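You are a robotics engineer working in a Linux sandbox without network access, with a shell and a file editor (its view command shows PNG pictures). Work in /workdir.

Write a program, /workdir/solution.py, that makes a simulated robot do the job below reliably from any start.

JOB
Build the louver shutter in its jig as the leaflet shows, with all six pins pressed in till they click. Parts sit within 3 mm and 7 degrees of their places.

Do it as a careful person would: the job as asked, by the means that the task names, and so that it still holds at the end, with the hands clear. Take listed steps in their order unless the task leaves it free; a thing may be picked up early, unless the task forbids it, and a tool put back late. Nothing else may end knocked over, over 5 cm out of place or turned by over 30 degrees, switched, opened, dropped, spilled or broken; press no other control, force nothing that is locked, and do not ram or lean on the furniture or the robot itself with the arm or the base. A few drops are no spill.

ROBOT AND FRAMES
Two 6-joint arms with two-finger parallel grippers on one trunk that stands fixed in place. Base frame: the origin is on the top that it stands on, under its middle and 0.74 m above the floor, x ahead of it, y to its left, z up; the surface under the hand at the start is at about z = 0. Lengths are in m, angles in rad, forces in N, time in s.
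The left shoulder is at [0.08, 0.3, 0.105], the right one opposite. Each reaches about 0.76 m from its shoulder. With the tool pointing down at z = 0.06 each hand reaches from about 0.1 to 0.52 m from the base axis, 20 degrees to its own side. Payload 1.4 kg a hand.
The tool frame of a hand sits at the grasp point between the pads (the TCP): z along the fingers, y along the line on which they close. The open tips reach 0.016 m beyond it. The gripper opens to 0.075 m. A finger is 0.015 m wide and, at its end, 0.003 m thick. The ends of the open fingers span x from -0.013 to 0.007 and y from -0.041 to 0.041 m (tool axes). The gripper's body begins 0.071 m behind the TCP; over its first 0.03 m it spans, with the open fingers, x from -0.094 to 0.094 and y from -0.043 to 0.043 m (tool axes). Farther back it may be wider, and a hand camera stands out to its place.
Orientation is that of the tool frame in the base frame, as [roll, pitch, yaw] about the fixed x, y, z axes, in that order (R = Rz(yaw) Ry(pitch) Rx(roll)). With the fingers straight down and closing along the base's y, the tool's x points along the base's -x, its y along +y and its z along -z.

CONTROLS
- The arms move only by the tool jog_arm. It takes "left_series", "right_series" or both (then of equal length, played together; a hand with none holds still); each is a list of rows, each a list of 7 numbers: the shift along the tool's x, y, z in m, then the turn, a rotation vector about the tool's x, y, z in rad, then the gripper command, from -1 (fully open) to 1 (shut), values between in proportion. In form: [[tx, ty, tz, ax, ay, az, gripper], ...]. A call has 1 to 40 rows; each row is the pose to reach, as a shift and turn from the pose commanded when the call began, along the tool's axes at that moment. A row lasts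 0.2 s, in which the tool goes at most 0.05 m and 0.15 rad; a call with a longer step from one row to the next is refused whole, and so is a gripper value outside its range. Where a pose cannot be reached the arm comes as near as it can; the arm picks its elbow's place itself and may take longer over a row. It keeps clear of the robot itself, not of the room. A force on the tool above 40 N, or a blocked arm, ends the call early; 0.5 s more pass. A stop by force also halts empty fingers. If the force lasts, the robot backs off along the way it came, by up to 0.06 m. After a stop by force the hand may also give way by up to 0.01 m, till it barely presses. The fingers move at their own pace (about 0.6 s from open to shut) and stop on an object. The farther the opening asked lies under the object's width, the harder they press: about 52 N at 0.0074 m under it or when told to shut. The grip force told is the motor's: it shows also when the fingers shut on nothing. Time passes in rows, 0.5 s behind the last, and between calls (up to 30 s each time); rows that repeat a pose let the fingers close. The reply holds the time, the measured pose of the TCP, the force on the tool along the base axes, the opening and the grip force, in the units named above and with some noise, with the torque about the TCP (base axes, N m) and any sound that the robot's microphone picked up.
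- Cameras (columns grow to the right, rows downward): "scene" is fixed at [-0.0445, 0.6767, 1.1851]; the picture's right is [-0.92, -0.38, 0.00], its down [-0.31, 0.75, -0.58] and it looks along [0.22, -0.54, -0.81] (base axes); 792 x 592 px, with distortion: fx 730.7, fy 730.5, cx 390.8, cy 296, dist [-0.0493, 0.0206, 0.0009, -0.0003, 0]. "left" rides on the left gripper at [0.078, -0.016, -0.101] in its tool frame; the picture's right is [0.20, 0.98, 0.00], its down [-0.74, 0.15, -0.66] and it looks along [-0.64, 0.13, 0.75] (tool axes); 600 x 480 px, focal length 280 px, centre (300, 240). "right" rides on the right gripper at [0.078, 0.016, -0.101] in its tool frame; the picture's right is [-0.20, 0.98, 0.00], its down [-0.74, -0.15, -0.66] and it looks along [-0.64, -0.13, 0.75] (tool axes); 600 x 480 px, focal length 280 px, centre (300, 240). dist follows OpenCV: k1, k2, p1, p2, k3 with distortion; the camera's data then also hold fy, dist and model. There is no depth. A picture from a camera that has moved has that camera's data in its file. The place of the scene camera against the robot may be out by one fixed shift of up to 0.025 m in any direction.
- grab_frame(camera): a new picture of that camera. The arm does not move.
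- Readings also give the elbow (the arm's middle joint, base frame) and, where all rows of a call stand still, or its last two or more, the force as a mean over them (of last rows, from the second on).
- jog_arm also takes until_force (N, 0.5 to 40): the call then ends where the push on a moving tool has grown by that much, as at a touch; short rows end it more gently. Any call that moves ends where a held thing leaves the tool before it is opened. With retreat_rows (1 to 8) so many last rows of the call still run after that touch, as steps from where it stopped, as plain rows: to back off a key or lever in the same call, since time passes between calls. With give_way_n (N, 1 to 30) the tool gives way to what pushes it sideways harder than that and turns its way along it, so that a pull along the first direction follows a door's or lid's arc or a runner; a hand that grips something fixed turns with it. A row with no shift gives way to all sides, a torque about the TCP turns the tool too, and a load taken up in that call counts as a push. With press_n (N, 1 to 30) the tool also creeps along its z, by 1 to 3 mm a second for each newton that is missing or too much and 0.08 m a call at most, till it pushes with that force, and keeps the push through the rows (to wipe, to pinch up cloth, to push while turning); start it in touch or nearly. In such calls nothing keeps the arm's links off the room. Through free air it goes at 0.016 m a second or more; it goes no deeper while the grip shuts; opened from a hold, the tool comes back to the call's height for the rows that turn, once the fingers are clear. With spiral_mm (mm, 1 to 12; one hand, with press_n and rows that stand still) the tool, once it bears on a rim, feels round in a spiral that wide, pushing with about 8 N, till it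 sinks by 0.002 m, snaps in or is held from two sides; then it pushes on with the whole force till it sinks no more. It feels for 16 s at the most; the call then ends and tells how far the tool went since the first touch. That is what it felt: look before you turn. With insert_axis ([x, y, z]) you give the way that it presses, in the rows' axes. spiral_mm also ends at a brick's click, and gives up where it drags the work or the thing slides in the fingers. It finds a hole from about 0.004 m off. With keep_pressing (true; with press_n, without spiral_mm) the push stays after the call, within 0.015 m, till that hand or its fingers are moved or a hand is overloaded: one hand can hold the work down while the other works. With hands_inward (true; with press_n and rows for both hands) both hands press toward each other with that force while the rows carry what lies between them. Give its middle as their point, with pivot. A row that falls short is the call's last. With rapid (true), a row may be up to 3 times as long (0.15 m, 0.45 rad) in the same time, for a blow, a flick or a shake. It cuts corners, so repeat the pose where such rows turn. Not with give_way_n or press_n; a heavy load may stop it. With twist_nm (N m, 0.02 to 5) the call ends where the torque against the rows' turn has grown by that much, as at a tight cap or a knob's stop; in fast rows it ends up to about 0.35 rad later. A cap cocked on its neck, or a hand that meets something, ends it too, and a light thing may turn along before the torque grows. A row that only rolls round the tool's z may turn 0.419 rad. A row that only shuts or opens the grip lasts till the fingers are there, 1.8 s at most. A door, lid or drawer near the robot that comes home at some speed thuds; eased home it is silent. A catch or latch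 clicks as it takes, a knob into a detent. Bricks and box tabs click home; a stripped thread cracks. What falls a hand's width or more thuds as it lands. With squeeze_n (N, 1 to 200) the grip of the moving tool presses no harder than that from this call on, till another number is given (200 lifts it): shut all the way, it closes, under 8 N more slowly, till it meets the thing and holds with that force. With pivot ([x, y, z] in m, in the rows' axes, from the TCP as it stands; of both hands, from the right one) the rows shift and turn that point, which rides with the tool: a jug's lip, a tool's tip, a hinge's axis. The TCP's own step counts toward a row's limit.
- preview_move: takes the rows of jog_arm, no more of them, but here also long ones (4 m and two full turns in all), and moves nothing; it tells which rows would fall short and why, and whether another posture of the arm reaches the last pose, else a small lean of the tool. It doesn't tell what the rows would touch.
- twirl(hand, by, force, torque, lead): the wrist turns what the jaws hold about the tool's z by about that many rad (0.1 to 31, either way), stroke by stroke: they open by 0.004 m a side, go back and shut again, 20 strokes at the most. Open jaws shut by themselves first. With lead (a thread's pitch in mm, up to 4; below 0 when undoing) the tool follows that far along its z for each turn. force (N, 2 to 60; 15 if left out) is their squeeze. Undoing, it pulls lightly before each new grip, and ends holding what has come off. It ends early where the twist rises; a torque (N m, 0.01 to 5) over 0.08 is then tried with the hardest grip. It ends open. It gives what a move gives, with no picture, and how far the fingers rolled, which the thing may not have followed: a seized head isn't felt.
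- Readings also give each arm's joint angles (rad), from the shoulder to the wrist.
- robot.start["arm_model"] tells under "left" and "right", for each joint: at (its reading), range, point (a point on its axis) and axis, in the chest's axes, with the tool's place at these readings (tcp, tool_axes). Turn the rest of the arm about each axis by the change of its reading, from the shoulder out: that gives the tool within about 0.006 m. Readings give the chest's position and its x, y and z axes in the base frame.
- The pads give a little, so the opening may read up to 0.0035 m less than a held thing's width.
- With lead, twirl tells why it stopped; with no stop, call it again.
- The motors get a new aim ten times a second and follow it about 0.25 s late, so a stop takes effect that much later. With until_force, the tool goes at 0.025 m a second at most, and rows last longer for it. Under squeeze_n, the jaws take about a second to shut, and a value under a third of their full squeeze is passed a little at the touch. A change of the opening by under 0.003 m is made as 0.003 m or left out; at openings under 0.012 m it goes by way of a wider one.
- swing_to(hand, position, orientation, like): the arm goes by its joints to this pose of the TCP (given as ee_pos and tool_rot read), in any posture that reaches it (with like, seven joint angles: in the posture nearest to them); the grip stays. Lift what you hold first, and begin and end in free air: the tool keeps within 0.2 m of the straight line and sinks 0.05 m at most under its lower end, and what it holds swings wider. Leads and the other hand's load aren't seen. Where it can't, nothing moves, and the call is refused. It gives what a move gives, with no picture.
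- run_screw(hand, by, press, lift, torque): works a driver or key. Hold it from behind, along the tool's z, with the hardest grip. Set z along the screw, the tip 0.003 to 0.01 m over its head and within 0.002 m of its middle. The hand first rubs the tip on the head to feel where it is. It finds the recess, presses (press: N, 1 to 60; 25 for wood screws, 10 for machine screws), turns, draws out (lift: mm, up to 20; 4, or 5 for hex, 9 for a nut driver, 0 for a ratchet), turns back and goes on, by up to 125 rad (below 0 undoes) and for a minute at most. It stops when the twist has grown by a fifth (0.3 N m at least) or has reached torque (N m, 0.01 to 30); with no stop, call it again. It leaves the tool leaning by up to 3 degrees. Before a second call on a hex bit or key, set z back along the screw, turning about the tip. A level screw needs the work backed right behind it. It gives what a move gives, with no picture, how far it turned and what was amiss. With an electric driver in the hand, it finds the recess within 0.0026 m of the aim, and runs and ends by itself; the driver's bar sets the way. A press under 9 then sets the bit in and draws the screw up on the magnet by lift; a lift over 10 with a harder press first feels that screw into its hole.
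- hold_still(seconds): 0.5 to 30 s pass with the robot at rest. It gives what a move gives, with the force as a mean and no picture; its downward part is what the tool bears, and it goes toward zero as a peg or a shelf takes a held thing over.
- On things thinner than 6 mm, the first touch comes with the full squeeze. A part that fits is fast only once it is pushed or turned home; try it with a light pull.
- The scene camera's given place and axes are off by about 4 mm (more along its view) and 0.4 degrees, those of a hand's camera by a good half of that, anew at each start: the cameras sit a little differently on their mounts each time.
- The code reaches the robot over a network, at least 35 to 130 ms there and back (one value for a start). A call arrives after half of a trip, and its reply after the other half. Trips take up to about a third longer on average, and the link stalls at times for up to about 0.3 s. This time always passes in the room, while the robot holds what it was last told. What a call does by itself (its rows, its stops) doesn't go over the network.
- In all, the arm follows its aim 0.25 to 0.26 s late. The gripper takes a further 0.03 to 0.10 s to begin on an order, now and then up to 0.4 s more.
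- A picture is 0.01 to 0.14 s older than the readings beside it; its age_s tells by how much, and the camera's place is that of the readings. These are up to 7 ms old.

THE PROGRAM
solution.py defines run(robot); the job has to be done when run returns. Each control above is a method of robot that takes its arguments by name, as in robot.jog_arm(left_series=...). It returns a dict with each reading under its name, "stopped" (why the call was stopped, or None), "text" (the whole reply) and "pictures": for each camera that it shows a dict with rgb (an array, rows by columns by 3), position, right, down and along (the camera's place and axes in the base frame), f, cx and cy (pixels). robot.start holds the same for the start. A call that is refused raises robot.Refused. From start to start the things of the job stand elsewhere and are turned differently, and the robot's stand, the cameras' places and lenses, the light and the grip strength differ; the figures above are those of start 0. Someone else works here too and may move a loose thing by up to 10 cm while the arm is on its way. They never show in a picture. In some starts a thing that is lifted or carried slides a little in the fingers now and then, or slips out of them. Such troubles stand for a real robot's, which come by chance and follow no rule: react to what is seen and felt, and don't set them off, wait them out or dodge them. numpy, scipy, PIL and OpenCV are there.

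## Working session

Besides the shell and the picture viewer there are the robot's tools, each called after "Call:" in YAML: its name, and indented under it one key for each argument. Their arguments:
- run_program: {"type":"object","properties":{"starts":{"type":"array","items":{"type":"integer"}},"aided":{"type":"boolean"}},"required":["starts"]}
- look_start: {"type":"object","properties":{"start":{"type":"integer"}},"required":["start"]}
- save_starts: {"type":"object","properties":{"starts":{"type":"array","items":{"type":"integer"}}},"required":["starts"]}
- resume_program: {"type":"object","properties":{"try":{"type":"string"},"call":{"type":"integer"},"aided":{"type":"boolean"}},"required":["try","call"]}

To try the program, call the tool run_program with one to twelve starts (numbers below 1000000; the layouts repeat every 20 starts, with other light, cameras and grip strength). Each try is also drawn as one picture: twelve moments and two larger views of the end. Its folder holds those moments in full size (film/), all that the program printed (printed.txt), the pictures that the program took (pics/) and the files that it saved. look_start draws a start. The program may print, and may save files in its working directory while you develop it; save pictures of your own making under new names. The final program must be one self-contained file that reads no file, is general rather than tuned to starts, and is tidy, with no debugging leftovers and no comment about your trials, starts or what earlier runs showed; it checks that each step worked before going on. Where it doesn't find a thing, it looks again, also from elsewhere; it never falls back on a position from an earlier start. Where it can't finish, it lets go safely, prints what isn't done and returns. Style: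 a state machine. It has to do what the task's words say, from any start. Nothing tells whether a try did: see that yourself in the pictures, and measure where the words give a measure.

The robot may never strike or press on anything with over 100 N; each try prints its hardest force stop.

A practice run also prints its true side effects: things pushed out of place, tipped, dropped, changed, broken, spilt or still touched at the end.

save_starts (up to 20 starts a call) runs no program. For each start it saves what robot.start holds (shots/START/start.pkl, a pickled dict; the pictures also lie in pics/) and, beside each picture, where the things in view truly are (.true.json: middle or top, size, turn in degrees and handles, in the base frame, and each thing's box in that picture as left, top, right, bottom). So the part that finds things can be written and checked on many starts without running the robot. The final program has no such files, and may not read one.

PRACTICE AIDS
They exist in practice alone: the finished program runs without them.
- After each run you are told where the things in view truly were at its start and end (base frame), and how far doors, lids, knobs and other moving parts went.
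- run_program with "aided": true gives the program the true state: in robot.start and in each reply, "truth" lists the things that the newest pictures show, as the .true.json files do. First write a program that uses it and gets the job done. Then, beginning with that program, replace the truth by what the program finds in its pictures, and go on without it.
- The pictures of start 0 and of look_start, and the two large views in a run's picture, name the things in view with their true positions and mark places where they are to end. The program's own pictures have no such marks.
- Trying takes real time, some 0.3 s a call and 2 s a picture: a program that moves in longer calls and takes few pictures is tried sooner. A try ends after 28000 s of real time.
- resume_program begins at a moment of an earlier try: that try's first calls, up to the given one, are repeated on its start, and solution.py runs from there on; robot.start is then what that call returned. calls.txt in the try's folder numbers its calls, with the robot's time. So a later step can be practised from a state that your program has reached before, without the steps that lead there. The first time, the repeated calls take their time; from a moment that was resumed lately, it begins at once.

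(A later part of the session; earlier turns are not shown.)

View /workdir/tmp/a.png

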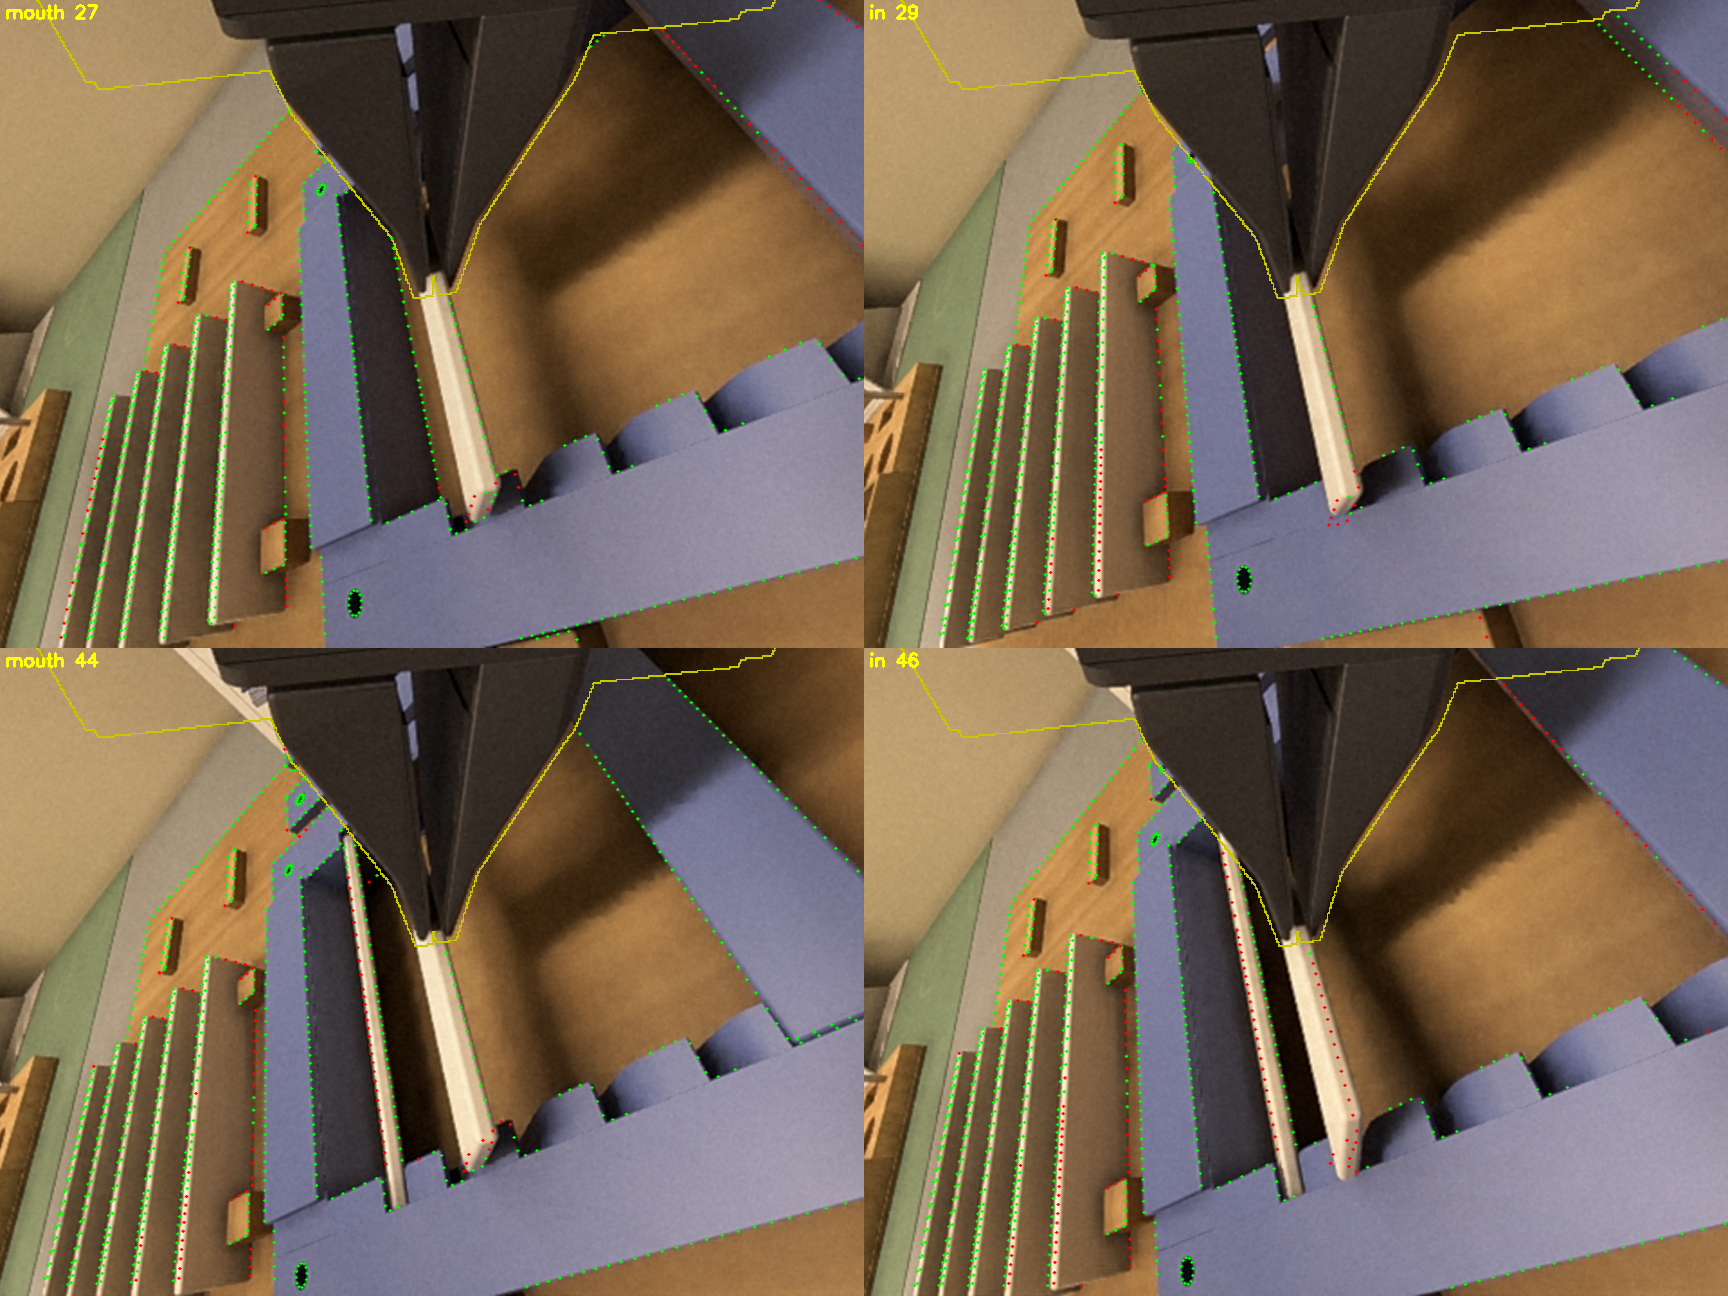

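```bash
cd /workdir; ls; ls src dev tmp runs; wc -l src/*.py; cat build.sh; cat src/a_geometry.py src/b_model.py
```

```text
build.sh
dev
pics
runs
shots
solution.py
src
start0
tmp
dev:
explore1.py
explore2.py
explore3.py
rec.py
t_rail.py
t_slat.py

runs:
002_start1
003_start2
004_start2
005_start2
006_start10
006_start13
006_start7
007_start10
008_start10
008_start3
009_start0
009_start10
010_start6

src:
a_geometry.py
b_model.py
c_vision.py
d_chain.py
e_arm.py
f_skills.py

tmp:
a.png
an.py
b.png
ba.pkl
cams.pkl
dev.py
fake.py
g1.py
g2.py
g3.py
h1.py
h2.py
h3.py
h4.py
h5.py
jig0.py
kin.py
log.pkl
m.py
mont.py
mont0.png
mont12.png
mont18.png
mont6.png
r1.py
t1.py
t10.py
t2.py
t3.py
t4.py
t5.py
t6.py
t7.py
t8.py
t9.py
v.py
views.pkl
z.py
  125 src/a_geometry.py
  147 src/b_model.py
  284 src/c_vision.py
  139 src/d_chain.py
  197 src/e_arm.py
   30 src/f_skills.py
  922 total
#!/bin/bash
# build.sh [dev files...] : concatenates the modules (and dev files) into solution.py
cd /workdir; cat src/[a-y]_*.py "$@" > solution.py; python -c "import ast;ast.parse(open('solution.py').read())" && wc -l solution.py
from functools import lru_cache
from itertools import product

import cv2
import numpy as np
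from scipy.ndimage import gaussian_filter1d, maximum_filter1d
from scipy.spatial.transform import Rotation

MM = 0.001
DEG = np.pi / 180
X, Y, Z = np.eye(3)
DOWN = np.diag([-1.0, 1.0, -1.0])


# ---------------------------------------------------------------- rigid motions

def turn(vector):
    return cv2.Rodrigues(np.asarray(vector, float))[0]


def turn_of(matrix):
    return Rotation.from_matrix(matrix).as_rotvec()


def unit(v):
    return v / np.maximum(np.linalg.norm(v, axis=-1, keepdims=True), 1e-12)


def pose(position=(0, 0, 0), rotation=None):
    T = np.eye(4)
    T[:3, 3] = position
    if rotation is not None:
        T[:3, :3] = rotation
    return T


def inverse(T):
    return pose(-T[:3, :3].T @ T[:3, 3], T[:3, :3].T)


def apply(T, points):
    return np.asarray(points) @ T[:3, :3].T + T[:3, 3]


def shifted(T, vector):
    return pose(T[:3, 3] + vector, T[:3, :3])


def about(point, delta):
    """The motion that turns by delta[3:] about a point and shifts it by delta[:3]."""
    R = turn(delta[3:])
    return pose(point - R @ point + delta[:3], R)


def gap(A, B):
    """Shift and turn that take pose A to pose B."""
    return np.r_[B[:3, 3] - A[:3, 3], turn_of(B[:3, :3] @ A[:3, :3].T)]


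def between(A, B, share):
    return about(A[:3, 3], share * gap(A, B)) @ A


def spread(shift, tilt, axes=None):
    """Covariance of a pose from its deviations in mm and degrees along the given axes."""
    C = np.diag(np.r_[np.broadcast_to(shift, 3) * MM, np.broadcast_to(tilt, 3) * DEG] ** 2)
    B = np.kron(np.eye(2), np.eye(3) if axes is None else axes)
    return B @ C @ B.T


def upright(yaw=0.0, pitch=0.0):
    """Fingers down, camera behind them as seen along yaw; pitch swings the fingertips ahead."""
    return turn(yaw * Z) @ turn(-pitch * Y) @ DOWN


# ---------------------------------------------------------------- solids

WOOD, CREAM, GREY, BLUE = range(4)          # in the order of rising blueness


class Shape:
    """Boxes that hide things and points along edges that a camera can find (given in mm)."""

    def __init__(self, material, rounding=0.0):
        self.material, self.rounding = material, rounding * MM
        self.boxes = np.zeros((0, 2, 3))
        self.edges = np.zeros((0, 5, 3))    # point, direction, the two faces' normals, extras

    def add_edge(self, start, end, face, other_face, recess=False, step=3.0):
        start, end = np.array(start, float), np.array(end, float)
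        count = max(int(np.linalg.norm(end - start) / step), 1)
        rows = np.zeros((count, 5, 3))
        rows[:, 0] = (start + np.outer((np.arange(count) + 0.5) / count, end - start)) * MM
        rows[:, 1:4] = unit(end - start), face, other_face
        rows[:, 4, 0], rows[:, 4, 1], rows[:, 4, 2] = recess, np.arange(count), step * MM
        self.edges = np.concatenate([self.edges, rows])
        return self

    def add_box(self, x, y, z, edges=True, top_only=False):
        span = np.sort(np.array([x, y, z], float), axis=1)
        self.boxes = np.concatenate([self.boxes, span.T[None] * MM])
        for axis in range(3 if edges else 0):
            a, b = sorted(((axis + 1) % 3, (axis + 2) % 3))
            for i, j in ((0, 0), (0, 1), (1, 0), (1, 1)):
                if top_only and (b != 2 or j == 0):
                    continue
                ends = np.zeros((2, 3))
                ends[:, axis], ends[:, a], ends[:, b] = span[axis], span[a, i], span[b, j]
                self.add_edge(*ends, np.eye(3)[b] * (2 * j - 1), np.eye(3)[a] * (2 * i - 1))
        return self

    def add_hole(self, centre, radius, face=Z):
        for angle in np.arange(12) * np.pi / 6:
            out = np.cos(angle) * X + np.sin(angle) * Y
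            point, along = np.array(centre) + radius * out, np.cross(Z, out)
            self.add_edge(point - along, point + along, face, -out, recess=True)
        return self


class Body:
    """A shape somewhere; a fixed one serves as a landmark."""

    def __init__(self, kind, shape, place=None, fixed=False):
        self.kind, self.shape, self.fixed = kind, shape, fixed
        self.pose = np.eye(4) if place is None else place


# ---------------------------------------------------------------- the kit
# The world frame is the jig's: its origin lies on the table under the middle of the shutter,
# x points away from the robot and y to its left.

BOARD_TOP, FRAME_TOP, BLOCK_TOP = 12.0, 40.7, 27.7                  # mm
STRIP_TOP = FRAME_TOP + 7
BLOCK_MIDDLE = (161.8, -320.0)
LIPS = [first - 24.49 * k for first in (128.54, -41.92) for k in range(5)]      # left bay, right bay
SIDES = (-1, 1)


def jig_shape():
    shape = Shape(WOOD).add_box((-117.5, 240.8), (-449, 449), (0, BOARD_TOP), top_only=True)
    x, y = BLOCK_MIDDLE

    def add_block(across, along, top):
        shape.add_box(across, along, (BOARD_TOP, top), top_only=True)

    add_block((x - 45, x + 45), (y - 75, y + 75), BLOCK_TOP)
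    for s in SIDES:
        for k in (-1, 0, 1):
            shape.add_hole((x + 25 * s, y + 50 * k, BLOCK_TOP), 3.2)
        add_block((x - 25, x + 25), (320 + 45.1 * s, 320 + 54.9 * s), 21.5)
        add_block((126.8, 232), (115 * s, 125 * s), 23.4)
        for t in SIDES:
            add_block((47.1 * t, 62.9 * t), (230 * s, 430 * s), 24.3)
            add_block((101.4 * t, 114.9 * t), (110 * s, 160 * s), 25.4)
            add_block((55 * t, 94.7 * t), (186.3 * s, 200.9 * s), 25.4)
    return shape


def frame_shape():
    shape = Shape(BLUE)
    inner, back, outer, bay, end, pocket = 67.9, 76.9, 100.1, 155.1, 184.9, 14.26
    low, top, end_top = BOARD_TOP, FRAME_TOP, 44.4
    for s in SIDES:
        shape.add_box((s * inner, s * outer), (-end, end), (low, top), edges=False)
        shape.add_box((-inner, inner), (s * bay, s * end), (low, end_top), edges=False)
        shape.add_edge((s * outer, -end, top), (s * outer, end, top), Z, s * X)
        shape.add_edge((s * outer, -end, low), (s * outer, end, low), -Z, s * X)
        shape.add_edge((s * inner, -bay, low), (s * inner, bay, low), -Z, -s * X)
        shape.add_edge((s * back, -pocket, top), (s * back, pocket, top), Z, -s * X, recess=True)
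        for k in (-1, 0, 1):
            shape.add_hole((84 * s, 170 * k, top), 2.96)
        for t in SIDES:
            y = s * (end if t > 0 else bay)
            shape.add_edge((s * inner, t * end, top), (s * outer, t * end, top), Z, t * Y)
            shape.add_edge((s * inner, t * pocket, top), (s * back, t * pocket, top), Z, -t * Y, recess=True)
            shape.add_edge((s * outer, t * end, low), (s * outer, t * end, top), s * X, t * Y)
            shape.add_edge((-inner, y, end_top), (inner, y, end_top), Z, s * t * Y)
            shape.add_edge((-inner, y, low), (inner, y, low), -Z, s * t * Y)
        for k, lip in enumerate(LIPS):
            shape.add_edge((s * inner, lip, top), (s * back, lip, top), Z, -Y, recess=True, step=2.5)
            shape.add_edge((s * back, lip, top), (s * back, lip - 7, top), Z, -s * X, recess=True)
            shape.add_edge((s * inner, lip + 1, top), (s * inner, lip + (10 if k % 5 else 25), top), Z, -s * X, step=2.5)
    return shape


def plank(material, length, width, height):
    return Shape(material, 0.7).add_box((-length / 2, length / 2), (-width / 2, width / 2), (-height / 2, height / 2))


def strip_shape():
    shape = plank(BLUE, 370, 32, 7)
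    for k in (-1, 0, 1):
        for face in (Z, -Z):
            shape.add_hole(170 * k * X + 3.5 * face, 3.5, face)
    return shape


def place(x, y, z, rotation=None):
    return pose(np.array([x, y, z]) * MM, rotation)


# Every long part has its length along its own x; the fingers close along its y.
SLAT, RAIL, STRIP = plank(CREAM, 152, 5, 31), plank(BLUE, 152, 28, 26), strip_shape()
LEAFLET = Shape(CREAM).add_box((236, 330), (-215, 215), (0, 300), edges=False)
LENGTHWISE = turn(90 * DEG * Z)
RAIL_SEAT = place(0, 0, 27.9)
SLAT_SEATS = [place(0, lip + 7.3, 27.4, turn(45 * DEG * X)) for lip in LIPS]
STRIP_SEATS = [place(84 * s, 0, FRAME_TOP + 3.5, LENGTHWISE) for s in SIDES]


# ---------------------------------------------------------------- the hand (tool frame, mm)

TIP = 15.5 * MM                             # how far the fingers reach beyond the tool point
FULL_OPENING = 75 * MM
FINGER_FRONT = 7.0
FINGER_LEVELS = np.array([                  # z, x of the back edge, thickness
    (15.5, -5, 2.8), (-2.2, -19.7, 5.8), (-12, -28.6, 7.5), (-35.6, -53, 17.3),
    (-45.6, -84, 21.5), (-50, -94, 23.3), (-71, -94, 27)])
FINGER_OUTLINE = np.array([                 # as the hand's camera sees it; y counts from the pad
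    (7.11, 23.27, -50), (7.08, 7.51, -12.06), (7, 2.73, 15.04), (7, 0, 14.79),
    (-4.49, 0, 14.91), (-19.68, 0.27, -2.2), (-50.13, 2.44, -35.6)])
HAND_BOXES = (((-94, 20), (-45, 45), (-101, -71)), ((-80, 0), (-35, 35), (-200, -101)), ((20, 98), (-30, 30), (-124, -96)))


def finger_slice(z, side, opening, step=None):
    """Points round a finger at one level: its corners, or a point every step mm."""
    back, thickness = (np.interp(-z, -FINGER_LEVELS[:, 0], FINGER_LEVELS[:, k]) for k in (1, 2))
    count = 2 if step is None else int((FINGER_FRONT - back) / step) + 2
    return [(x, side * (opening / MM / 2 + y), z) for x in np.linspace(back, FINGER_FRONT, count) for y in (0, thickness)]


@lru_cache(maxsize=None)
def hand_points(opening_mm):
    levels = (15.5, 12, 8, 4, 0, -5, -12, -20, -28, -35.6, -45.6, -50, -60)
    points = [p for side in SIDES for z in levels for p in finger_slice(z, side, opening_mm * MM, 4 + (15.5 - z) / 6)]
    points += [p for box in HAND_BOXES for p in product(*(np.linspace(*span, n) for span, n in zip(box, (5, 4, 2))))]
    return np.array(points) * MM


def hand_mask(view, opening):
    """The pixels that the hand covers in a view given in its tool frame."""
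    mask = np.zeros(view.rgb.shape[:2], np.uint8)
    hulls = [finger_slice(a, side, opening) + finger_slice(b, side, opening)
             for side in SIDES for a, b in zip(FINGER_LEVELS[:, 0], FINGER_LEVELS[1:, 0])]
    hulls += [list(product((-94, 20), (-47, 47), (-101, -68))), list(product((-94, 12), (-60, 60), (-110, -76))),
              list(product((-94, 12), (0, 50), (-71, -62))), list(product((-94, 12), (-50, 0), (-71, -62)))]
    for hull in hulls:
        cv2.fillConvexPoly(mask, cv2.convexHull(np.rint(view.project(np.array(hull) * MM)).astype(np.int32)), 1)
    return cv2.dilate(mask, np.ones((5, 5))) > 0


def clearance(points, bodies):
    """Distance from each point to the nearest of the bodies or the table."""
    flat = points.reshape(-1, 3)
    nearest = flat[:, 2].copy()
    for body in bodies:
        local = ((flat - body.pose[:3, 3]) @ body.pose[:3, :3]).T
        bounds = local.min(1), local.max(1)
        for low, high in body.shape.boxes:
            if np.max(np.maximum(low - bounds[1], bounds[0] - high)) < 0.04:
                outside = np.maximum(low[:, None] - local, local - high[:, None])
                distance = np.sqrt(np.sum(np.maximum(outside, 0) ** 2, 0)) + np.minimum(outside.max(0), 0)
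                nearest = np.minimum(nearest, distance)
    return np.minimum(nearest, 0.04).reshape(points.shape[:-1])


def kit():
    """The jig with the frame in it, and the long parts where the jig has their holders."""
    return ([Body("jig", jig_shape(), fixed=True), Body("frame", frame_shape(), fixed=True), Body("leaflet", LEAFLET),
             Body("rail", RAIL, place(162, 320, 34.8, LENGTHWISE))]
            + [Body("slat", SLAT, place(0, s * (250 + 40 * k), 27.5)) for s in SIDES for k in range(5)]
            + [Body("strip", STRIP, place(x, 0, 27.4, LENGTHWISE)) for x in (147, 211)])
```

```bash
cd /workdir; cat src/c_vision.py src/d_chain.py
```

```text
# ---------------------------------------------------------------- pictures

class View:
    """A picture with the pose of its camera and the mask of what the own hand hides."""

    def __init__(self, picture, camera, hidden=None):
        self.rgb = picture["rgb"].astype(np.float32)
        self.focal, self.centre = picture["f"], np.array([picture["cx"], picture["cy"]])
        self.size = np.array(self.rgb.shape[1::-1])
        self.camera, self.oriented = camera, False
        self.hidden = np.zeros(self.rgb.shape[:2], bool) if hidden is None else hidden

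    @property
    def eye(self):
        return self.camera[:3, 3]

    def project(self, points):
        q = (np.asarray(points) - self.eye) @ self.camera[:3, :3]
        return q[..., :2] / np.maximum(q[..., 2:], 1e-3) * self.focal + self.centre

    def rays(self, pixels):
        q = (np.asarray(pixels) - self.centre) / self.focal
        return unit(np.concatenate([q, np.ones_like(q[..., :1])], -1) @ self.camera[:3, :3].T)

    def on_level(self, pixels, height):
        rays = self.rays(pixels)
        return self.eye + rays * (height - self.eye[2]) / np.minimum(rays[..., 2:], -1e-3)

    def shows(self, pixels, border=4):
        inside = np.all((pixels >= border) & (pixels < self.size - 1 - border), axis=-1)
        cells = np.clip(pixels + 0.5, 0, self.size - 1).astype(int)
        return inside & ~self.hidden[cells[..., 1], cells[..., 0]]

    def sample(self, image, pixels):
        grid = np.asarray(pixels, np.float32)
        return cv2.remap(image, grid[..., 0], grid[..., 1], cv2.INTER_LINEAR, borderMode=cv2.BORDER_REPLICATE)

    def motion_of(self, points, normals, pivot):
        """Pixels that points travel along picture normals for a shift, and a turn about pivot."""
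        q = (points - self.eye) @ self.camera[:3, :3]
        slope = np.c_[normals, -np.sum(normals * q[:, :2], 1) / q[:, 2]] * self.focal / q[:, 2:]
        slope = slope @ self.camera[:3, :3].T
        return np.c_[slope, np.cross(points - pivot, slope)]


def cast(eye, rays, bodies):
    """Range and material of what each ray meets first; the table is behind everything."""
    reach = np.where(rays[:, 2] < -1e-3, -eye[2] / np.minimum(rays[:, 2], -1e-3), 9.0)
    material = np.full(len(rays), GREY)
    for body in bodies:
        origin = (eye - body.pose[:3, 3]) @ body.pose[:3, :3]
        local = rays @ body.pose[:3, :3]
        rate = (1 / np.where(np.abs(local) < 1e-9, 1e-9, local)).T
        for low, high in body.shape.boxes:
            a, b = (low - origin)[:, None] * rate, (high - origin)[:, None] * rate
            enter, leave = np.minimum(a, b).max(0), np.maximum(a, b).min(0)
            hit = (enter < leave) & (enter > 0) & (enter < reach)
            reach[hit], material[hit] = enter[hit], body.shape.material
    return reach, material


class Outline:
    """Edge points that a view should show: where, which way is across, and what changes there.

    bluer and brighter tell the sign of the change along the normal (0: not known)."""

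    def __init__(self, view, points, directions, inward):
        self.points, self.pixels = points, view.project(points)
        along = unit(view.project(points + 1e-4 * directions) - self.pixels)
        self.normals = np.c_[-along[:, 1], along[:, 0]]
        side = np.sum((view.project(points + 1e-4 * inward) - self.pixels) * self.normals, 1)
        self.normals[side > 0] *= -1
        self.bluer, self.brighter = np.zeros(len(points)), -np.ones(len(points))
        self.source = np.arange(len(points))

    def keep(self, chosen):
        for name, value in vars(self).items():
            setattr(self, name, value[chosen])
        return self


def outline_of(view, bodies, scene):
    """The edges of the bodies that the scene and the hand leave in sight."""
    rows = np.concatenate([np.concatenate([apply(b.pose, b.shape.edges[:, :1]), b.shape.edges[:, 1:4] @ b.pose[:3, :3].T,
                                           b.shape.edges[:, 4:]], 1) for b in bodies])
    own, rounding = np.repeat([(b.shape.material, b.shape.rounding) for b in bodies], [len(b.shape.edges) for b in bodies], 0).T
    points, directions, first, second, extras = rows.transpose(1, 0, 2)
    sight = unit(view.eye - points)
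    facing = np.c_[np.sum(first * sight, 1), np.sum(second * sight, 1)]
    pixels = view.project(points)
    spacing = np.linalg.norm(view.project(points + extras[:, 2:] * directions) - pixels, axis=1)
    stride = np.ceil(4 / np.maximum(spacing, 0.1))
    chosen = np.flatnonzero((facing.max(1) > 0.1) & view.shows(pixels) & (extras[:, 1] % stride == 0) & (spacing > 0.7))
    points, directions, first, second, extras, facing, own = (
        a[chosen] for a in (points, directions, first, second, extras, facing, own))
    crease = facing.min(1) > 0
    swap = np.where(crease, second[:, 2] > first[:, 2], facing[:, 1] > facing[:, 0]) & (extras[:, 0] == 0)
    face, other = np.where(swap[:, None], second, first), np.where(swap[:, None], first, second)
    across = unit(np.cross(directions, sight[chosen]))
    bulge = np.where(crease[:, None], unit(first + second), across * np.sign(np.sum(across * (first + second), 1, keepdims=True)))
    points = points + (rounding[chosen] * (extras[:, 0] == 0))[:, None] * (bulge - first - second)
    line = Outline(view, points, directions, -other)
    line.source = chosen
    probes = np.concatenate([line.pixels + step * line.normals for step in (0, -2, 2)])
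    reach, material = (a.reshape(3, -1) for a in cast(view.eye, view.rays(probes), scene))
    distance = np.linalg.norm(points - view.eye, axis=1)
    clear = (reach[0] > distance - 2.5 * MM) & ((material[1] == own) | (reach[1] > distance + 3 * MM))
    clear &= (reach[2] > distance - 10 * MM) | (material[2] == own)
    line.bluer = np.where(crease | (extras[:, 0] > 0), 0, np.sign(material[2] - own))
    lit = face[:, 2] - np.where(crease, other[:, 2], 0) > 0.3
    pale = (own == CREAM) & (material[2] == GREY)
    line.bluer[pale] = 0
    line.brighter = np.where(line.bluer == 0, -1.0, 0.0)
    covered = (extras[:, 0] > 0) & (material[2] == CREAM) & (own != CREAM)
    return line.keep(clear & ~covered & ((line.bluer != 0) | lit))


def edge_peaks(view, line, reach):
    """Strength and exact place of every fitting edge within reach across each outline point."""
    steps = np.arange(-reach - 2, reach + 3)
    across = line.pixels[:, None] + steps[:, None] * line.normals[:, None]
    along = np.c_[line.normals[:, 1], -line.normals[:, 0]][:, None]
    colour = sum(view.sample(view.rgb, across + s * along) for s in (-1.2, 0, 1.2)) / 3
    change = colour[:, 2:] - colour[:, :-2]
    size = np.linalg.norm(change, axis=2)
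    tone = np.log(colour + 8)
    tone = tone[:, 2:] - tone[:, :-2]
    blue, bright = tone[..., 2] - tone[..., 0], tone.mean(2)
    fits = np.where(line.bluer[:, None] != 0, 1.5 * blue * line.bluer[:, None],
                    np.where(line.brighter[:, None] != 0, bright * line.brighter[:, None], np.linalg.norm(tone, axis=2) / 2))
    before, here, after = size[:, :-2], size[:, 1:-1], size[:, 2:]
    fits = np.maximum(fits[:, 1:-1] - 0.025, 0)
    strength = fits / (fits + 0.08) * (here >= before) * (here > after) * view.shows(across[:, 2:-2], 1)
    return strength, steps[2:-2] + 0.5 * (before - after) / np.minimum(before - 2 * here + after, -1e-6)


def best_guess(strength, motion, covariance, start, random):
    """The motion within the covariance that brings most outline points onto edges."""
    reach = strength.shape[1] // 2
    some = random.permutation(len(strength))[:350]
    root = np.linalg.cholesky(covariance + 1e-14 * np.eye(6))
    slopes = motion[some] @ root
    width = np.sqrt(np.mean(np.sum(slopes ** 2, 1)))
    best = np.linalg.solve(root, start)[None]
    scale = 1.3
    while True:
        blur = max(0.3 * width * scale, 0.9)
        table = maximum_filter1d(strength[some], 1 + 2 * int(blur / 2), axis=1)
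        table = np.minimum(gaussian_filter1d(table, blur, axis=1) * 2.5 * blur / (1 + 2 * int(blur / 2)), 1)
        table = np.pad(table, ((0, 0), (1, 1)))
        trials = np.concatenate([best, best[random.integers(len(best), size=2500)] + scale * random.normal(size=(2500, 6))])
        cells = np.clip(np.rint(trials @ slopes.T) + reach + 1, 0, 2 * reach + 2).astype(int)
        score = table[np.arange(len(some)), cells].mean(1) - 0.004 * np.sum(trials ** 2, 1)
        best = trials[np.argsort(-score)[:25]]
        if width * scale < 1.5:
            return root @ best[0]
        scale *= 0.55


def settle_on(strength, offsets, motion, covariance, bias, delta):
    """Robust least squares from a guess; gives the motion, its information and the points' weights."""
    prior = np.linalg.inv(covariance)
    rows = np.arange(len(strength))
    for width in (2.0, 1.5, 1.0, 0.8, 0.8):
        liking = strength * np.exp(-0.5 * ((offsets - (motion @ delta)[:, None]) / (1.5 * width)) ** 2)
        chosen = liking.argmax(1)
        found = offsets[rows, chosen]
        weight = strength[rows, chosen] / (1 + ((found - motion @ delta) / width) ** 2) ** 2
        information = motion.T @ (motion * weight[:, None])
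        delta = np.linalg.solve(information + prior, motion.T @ (weight * found) - prior @ bias)
    return delta, information, weight


class Match:
    """Result of laying an outline on a picture."""

    def __init__(self, motion=None, information=None, weight=np.zeros(0), line=None):
        self.motion = np.eye(4) if motion is None else motion
        self.information = np.zeros((6, 6)) if information is None else information
        self.weight, self.line = weight, line
        self.count = int(np.sum(weight > 0.15))
        self.share = self.count / max(len(weight), 1)


def align(view, trace, covariance, pivot):
    """The rigid motion that brings an outline onto the picture; trace(motion) draws the outline."""
    random = np.random.default_rng(0)
    total, match = np.zeros(6), Match()
    for stage in range(3):
        line = trace(about(pivot, total))
        if len(line.points) < 6:
            return Match()
        motion = view.motion_of(line.points, line.normals, pivot + total[:3])
        width = np.percentile(np.sqrt(np.sum(motion @ covariance * motion, 1)), 85)
        searching = stage == 0 or stage == 1 and width > 8
        reach = int(np.clip(3 * width / (1 + 3 * stage), 5, 70)) if searching else 4
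        strength, offsets = edge_peaks(view, line, reach)
        delta = best_guess(strength, motion, covariance / (1 + 15 * stage), np.zeros(6), random) if searching else np.zeros(6)
        delta, information, weight = settle_on(strength, offsets, motion, covariance, total, delta)
        total = np.r_[total[:3] + delta[:3], turn_of(turn(delta[3:]) @ turn(total[3:]))]
        match = Match(about(pivot, total), information, weight, line)
    return match


def moved(bodies, motion):
    return [Body(b.kind, b.shape, motion @ b.pose) for b in bodies]


def locate_camera(view, landmarks, others, carried, covariance):
    """Corrects the view's camera by the landmarks; what is carried rides with the camera."""
    start, eye = view.camera, view.eye.copy()

    def trace(motion):
        view.camera = inverse(motion) @ start
        line = outline_of(view, landmarks, landmarks + others + moved(carried, inverse(motion)))
        line.points = apply(motion, line.points)
        view.camera = start
        return line

    match = align(view, trace, covariance, eye)
    view.camera = inverse(match.motion) @ start
    return match


def locate_body(view, body, others, covariance, pivot=None):
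    """Finds a body near its believed pose; the match's motion takes it to where it is."""
    def trace(motion):
        shown = moved([body], motion)
        return outline_of(view, shown, shown + others)

    return align(view, trace, covariance, body.pose[:3, 3] if pivot is None else pivot)


def locate_mount(picture, nominal, opening):
    """Pose of a hand's camera in the tool frame, from the outline of the open fingers."""
    view = View(picture, nominal)
    rows = []
    for side in SIDES:
        corners = FINGER_OUTLINE * (1, side, 1) + side * opening / MM / 2 * Y
        core = np.array([0, side * (opening / MM / 2 + 3), -20])
        for a, b in zip(corners, corners[1:]):
            count = max(int(np.linalg.norm(b - a) / 2), 2)
            rows += [(p * MM, unit(b - a), unit(core - p)) for p in np.linspace(a, b, count + 2)[1:-1]]
    points, directions, inward = np.array(rows).transpose(1, 0, 2)

    def trace(motion):
        line = Outline(view, apply(motion, points), directions, inward)
        line.brighter[:] = 1
        return line

    match = align(view, trace, spread(2.5, 0.2), view.eye)
    return inverse(match.motion) @ nominal, match


def blueness(rgb):
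    return np.log((rgb[..., 2] + 8) / (rgb[..., 0] + 8))


def jig_guesses(view, bodies, count=4):
    """The likeliest poses of the jig in the view's frame, by the pattern of its colours from above."""
    cell, half, level = 8 * MM, 100, 25 * MM
    grid = (np.indices((2 * half, 2 * half)).reshape(2, -1).T - half) * cell
    material = cast(30 * Z, unit(np.c_[grid, np.full(len(grid), -30.0)]), bodies)[1]
    plan = np.array([-0.8, -0.1, 0, 0.7], np.float32)[material].reshape(2 * half, -1)
    plan = cv2.GaussianBlur(plan, None, 1.2)
    pixels = np.array(list(product(range(8, view.size[0], 14), range(8, view.size[1], 14))), float)
    ground = view.on_level(pixels, level)[:, :2]
    near = view.shows(pixels) & (np.linalg.norm(ground - view.eye[:2], axis=1) < 0.3)
    seen = blueness(view.sample(cv2.blur(view.rgb, (5, 5)), pixels[None, near])[0])
    seen, ground = unit(seen - seen.mean()), ground[near]
    origins = np.array(list(product(np.arange(0.18, 0.4, 0.01), np.arange(-0.25, 0.25, 0.01))))
    guesses = []
    for yaw in np.arange(-24, 25, 4) * DEG:
        cells = np.rint((ground - origins[:, None]) @ turn(yaw * Z)[:2, :2] / cell).astype(int) + half
        expected = plan[tuple(np.clip(cells, 0, 2 * half - 1).transpose(2, 0, 1))]
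        scores = unit(expected - expected.mean(1, keepdims=True)) @ seen
        guesses += [(scores[k], pose((*origins[k], 0), turn(yaw * Z))) for k in np.argsort(-scores)[:40]]
    distinct = []
    for _, guess in sorted(guesses, key=lambda g: -g[0]):
        if all(np.linalg.norm(gap(guess, other) * (1, 1, 1, 0.2, 0.2, 0.2)) > 0.025 for other in distinct):
            distinct.append(guess)
    return distinct[:count]


# ---------------------------------------------------------------- kinematics

def turns(axis, angles):
    return Rotation.from_rotvec(np.asarray(angles)[..., None] * axis).as_matrix()


def turned(axis, angles, vectors):
    return (turns(axis, angles) @ np.asarray(vectors)[..., None])[..., 0]


def angle_about(axis, u, v):
    return np.arctan2(np.cross(u, v) @ axis, np.sum(u * v, -1) - (u @ axis) * (v @ axis))


class Chain:
    """An arm of a yaw joint, three parallel pitch joints, a wrist yaw and a roll, in the base frame."""

    def __init__(self, model, chest):
        joints = [k for k, (low, high) in enumerate(model["range"]) if high > low]
        self.home, self.limits = np.array(model["at"])[joints], np.array(model["range"])[joints]
        self.points = apply(chest, np.array(model["point"])[joints])
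        self.axes = unit(np.array(model["axis"])[joints] @ chest[:3, :3].T)
        self.tool = chest @ pose(model["tcp"], Rotation.from_matrix(np.transpose(model["tool_axes"])).as_matrix())
        self.wrist = self.points[5] + self.axes[5] * ((self.points[4] - self.points[5]) @ self.axes[5])

    def forward(self, q):
        """The tool's pose, and the points and axes of the joints."""
        T, points, axes = np.eye(4), [], []
        for point, axis, angle in zip(self.points, self.axes, q - self.home):
            points.append(apply(T, point))
            axes.append(T[:3, :3] @ axis)
            T = T @ about(point, np.r_[0, 0, 0, angle * axis])
        return T @ self.tool, np.array(points), np.array(axes)

    def solve(self, T):
        """Joint angles for one pose or a stack of them, and how far the arm is from being stretched out."""
        p, a, n = self.points, self.axes, self.axes[1]
        G = T @ inverse(self.tool)
        wrist = G[..., :3, :3] @ self.wrist + G[..., :3, 3] - p[0]
        yaw = angle_about(a[0], self.wrist - p[0], wrist)
        wrist, R = turned(a[0], -yaw, wrist) + p[0], turns(a[0], -yaw) @ G[..., :3, :3]
        pitch = angle_about(n, np.cross(n, a[5]), np.cross(n, R @ a[5]))
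        span = wrist + turned(n, pitch, p[3] - self.wrist) - p[1]
        upper, fore = p[2] - p[1], p[3] - p[2]
        cosine = (np.sum(span ** 2, -1) - upper @ upper - fore @ fore) / (2 * np.linalg.norm(upper) * np.linalg.norm(fore))
        elbow = np.arccos(np.clip(cosine, -1, 1)) - angle_about(n, upper, fore)
        shoulder = angle_about(n, upper + turned(n, elbow, fore), span)
        R = turns(n, -pitch) @ R
        swivel = angle_about(a[4], a[5], R @ a[5])
        roll = angle_about(a[5], a[4], turned(a[4], -swivel, R @ a[4]))
        q = self.home + np.stack([yaw, shoulder, elbow, pitch - shoulder - elbow, swivel, roll], -1)
        middle = self.limits.mean(1)
        q = (q - middle + np.pi) % (2 * np.pi) - np.pi + middle
        return q, 4 * (0.985 - np.abs(cosine))

    def margin(self, q):
        return np.minimum(q - self.limits[:, 0], self.limits[:, 1] - q).min(-1)


class Calibration:
    """A Kalman filter for where an arm stands and how its tool truly lies against its readings.

    The state holds six values each for: the stand, the tool on its flange, the joints' offsets,
    their sag under the hand's weight, and their slack, which is new after every move."""

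    SLACK = np.array([2.3, 0.6, 0.6, 0.8, 0.8, 0.8]) * 1e-3

    def __init__(self, chain, stand, q):
        self.chain, self.stand, self.q = chain, stand, q
        self.state = np.zeros(30)
        deviation = np.r_[0.015, 0.015, 0.005, 0.009, 0.009, 0.05, np.repeat([0.0006, 0.002, 0.005, 0.05, 0.02, 0.06], 3), self.SLACK]
        self.covariance = np.diag(deviation ** 2)

    def follow(self, q, strained=False):
        self.q = q
        self.state[24:] = self.covariance[24:] = self.covariance[:, 24:] = 0
        self.covariance[24:, 24:] = np.diag((self.SLACK + 0.008 * strained) ** 2)

    @property
    def base(self):
        return about(np.zeros(3), self.state[:6]) @ self.stand

    @property
    def flange(self):
        return about(np.zeros(3), self.state[6:12])

    def levers(self, q):
        tool, points, axes = self.chain.forward(q)
        return np.sum(axes * np.cross(apply(tool, (-0.04, 0, -0.11)) - points, -Z), 1)

    def errors(self, q):
        return self.state[12:18] + self.state[18:24] * self.levers(q)

    def tool_at(self, q):
        return self.base @ self.chain.forward(q + self.errors(q))[0] @ self.flange

    def tool(self):
        return self.tool_at(self.q + self.state[24:])

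    def readings_for(self, T):
        """The joint readings at which the tool truly has pose T."""
        true = self.chain.solve(inverse(self.base) @ T @ inverse(self.flange))[0]
        return true - self.errors(true - self.state[12:18])

    def margin(self, T):
        """How far from the joints' limits a pose, or each of a stack, would be reached."""
        true, stretch = self.chain.solve(inverse(self.base) @ T @ inverse(self.flange))
        return np.minimum(stretch, self.chain.margin(true - self.errors(self.q)))

    def slopes(self, pivot):
        tool, points, axes = self.chain.forward(self.q + self.errors(self.q))
        tool, points, axes = self.base @ tool, apply(self.base, points), axes @ self.base[:3, :3].T

        def turning(points, axes):
            return np.c_[np.cross(axes, pivot - points), axes].T

        def free(T):
            return np.c_[np.r_[T[:3, :3], np.zeros((3, 3))], turning(T[:3, 3], T[:3, :3].T)]

        joints = turning(points, axes)
        return np.c_[free(np.eye(4)), free(tool), joints, joints * self.levers(self.q), joints]

    def doubt(self, pivot):
        slopes = self.slopes(pivot)
        return slopes @ self.covariance @ slopes.T

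    def learn(self, mount, camera, information):
        """Takes in the pose of the hand's camera as a picture gave it."""
        noise = np.linalg.inv(information + np.linalg.inv(spread(50, 20))) + spread(0.12, 0.035)
        prior = self.state.copy()
        for _ in range(3):
            believed = self.tool() @ mount
            slopes = self.slopes(believed[:3, 3])
            gain = self.covariance @ slopes.T @ np.linalg.inv(slopes @ self.covariance @ slopes.T + noise)
            self.state = prior + gain @ (gap(believed, camera) + slopes @ (self.state - prior))
        self.covariance -= gain @ slopes @ self.covariance
        self.covariance = (self.covariance + self.covariance.T) / 2
```

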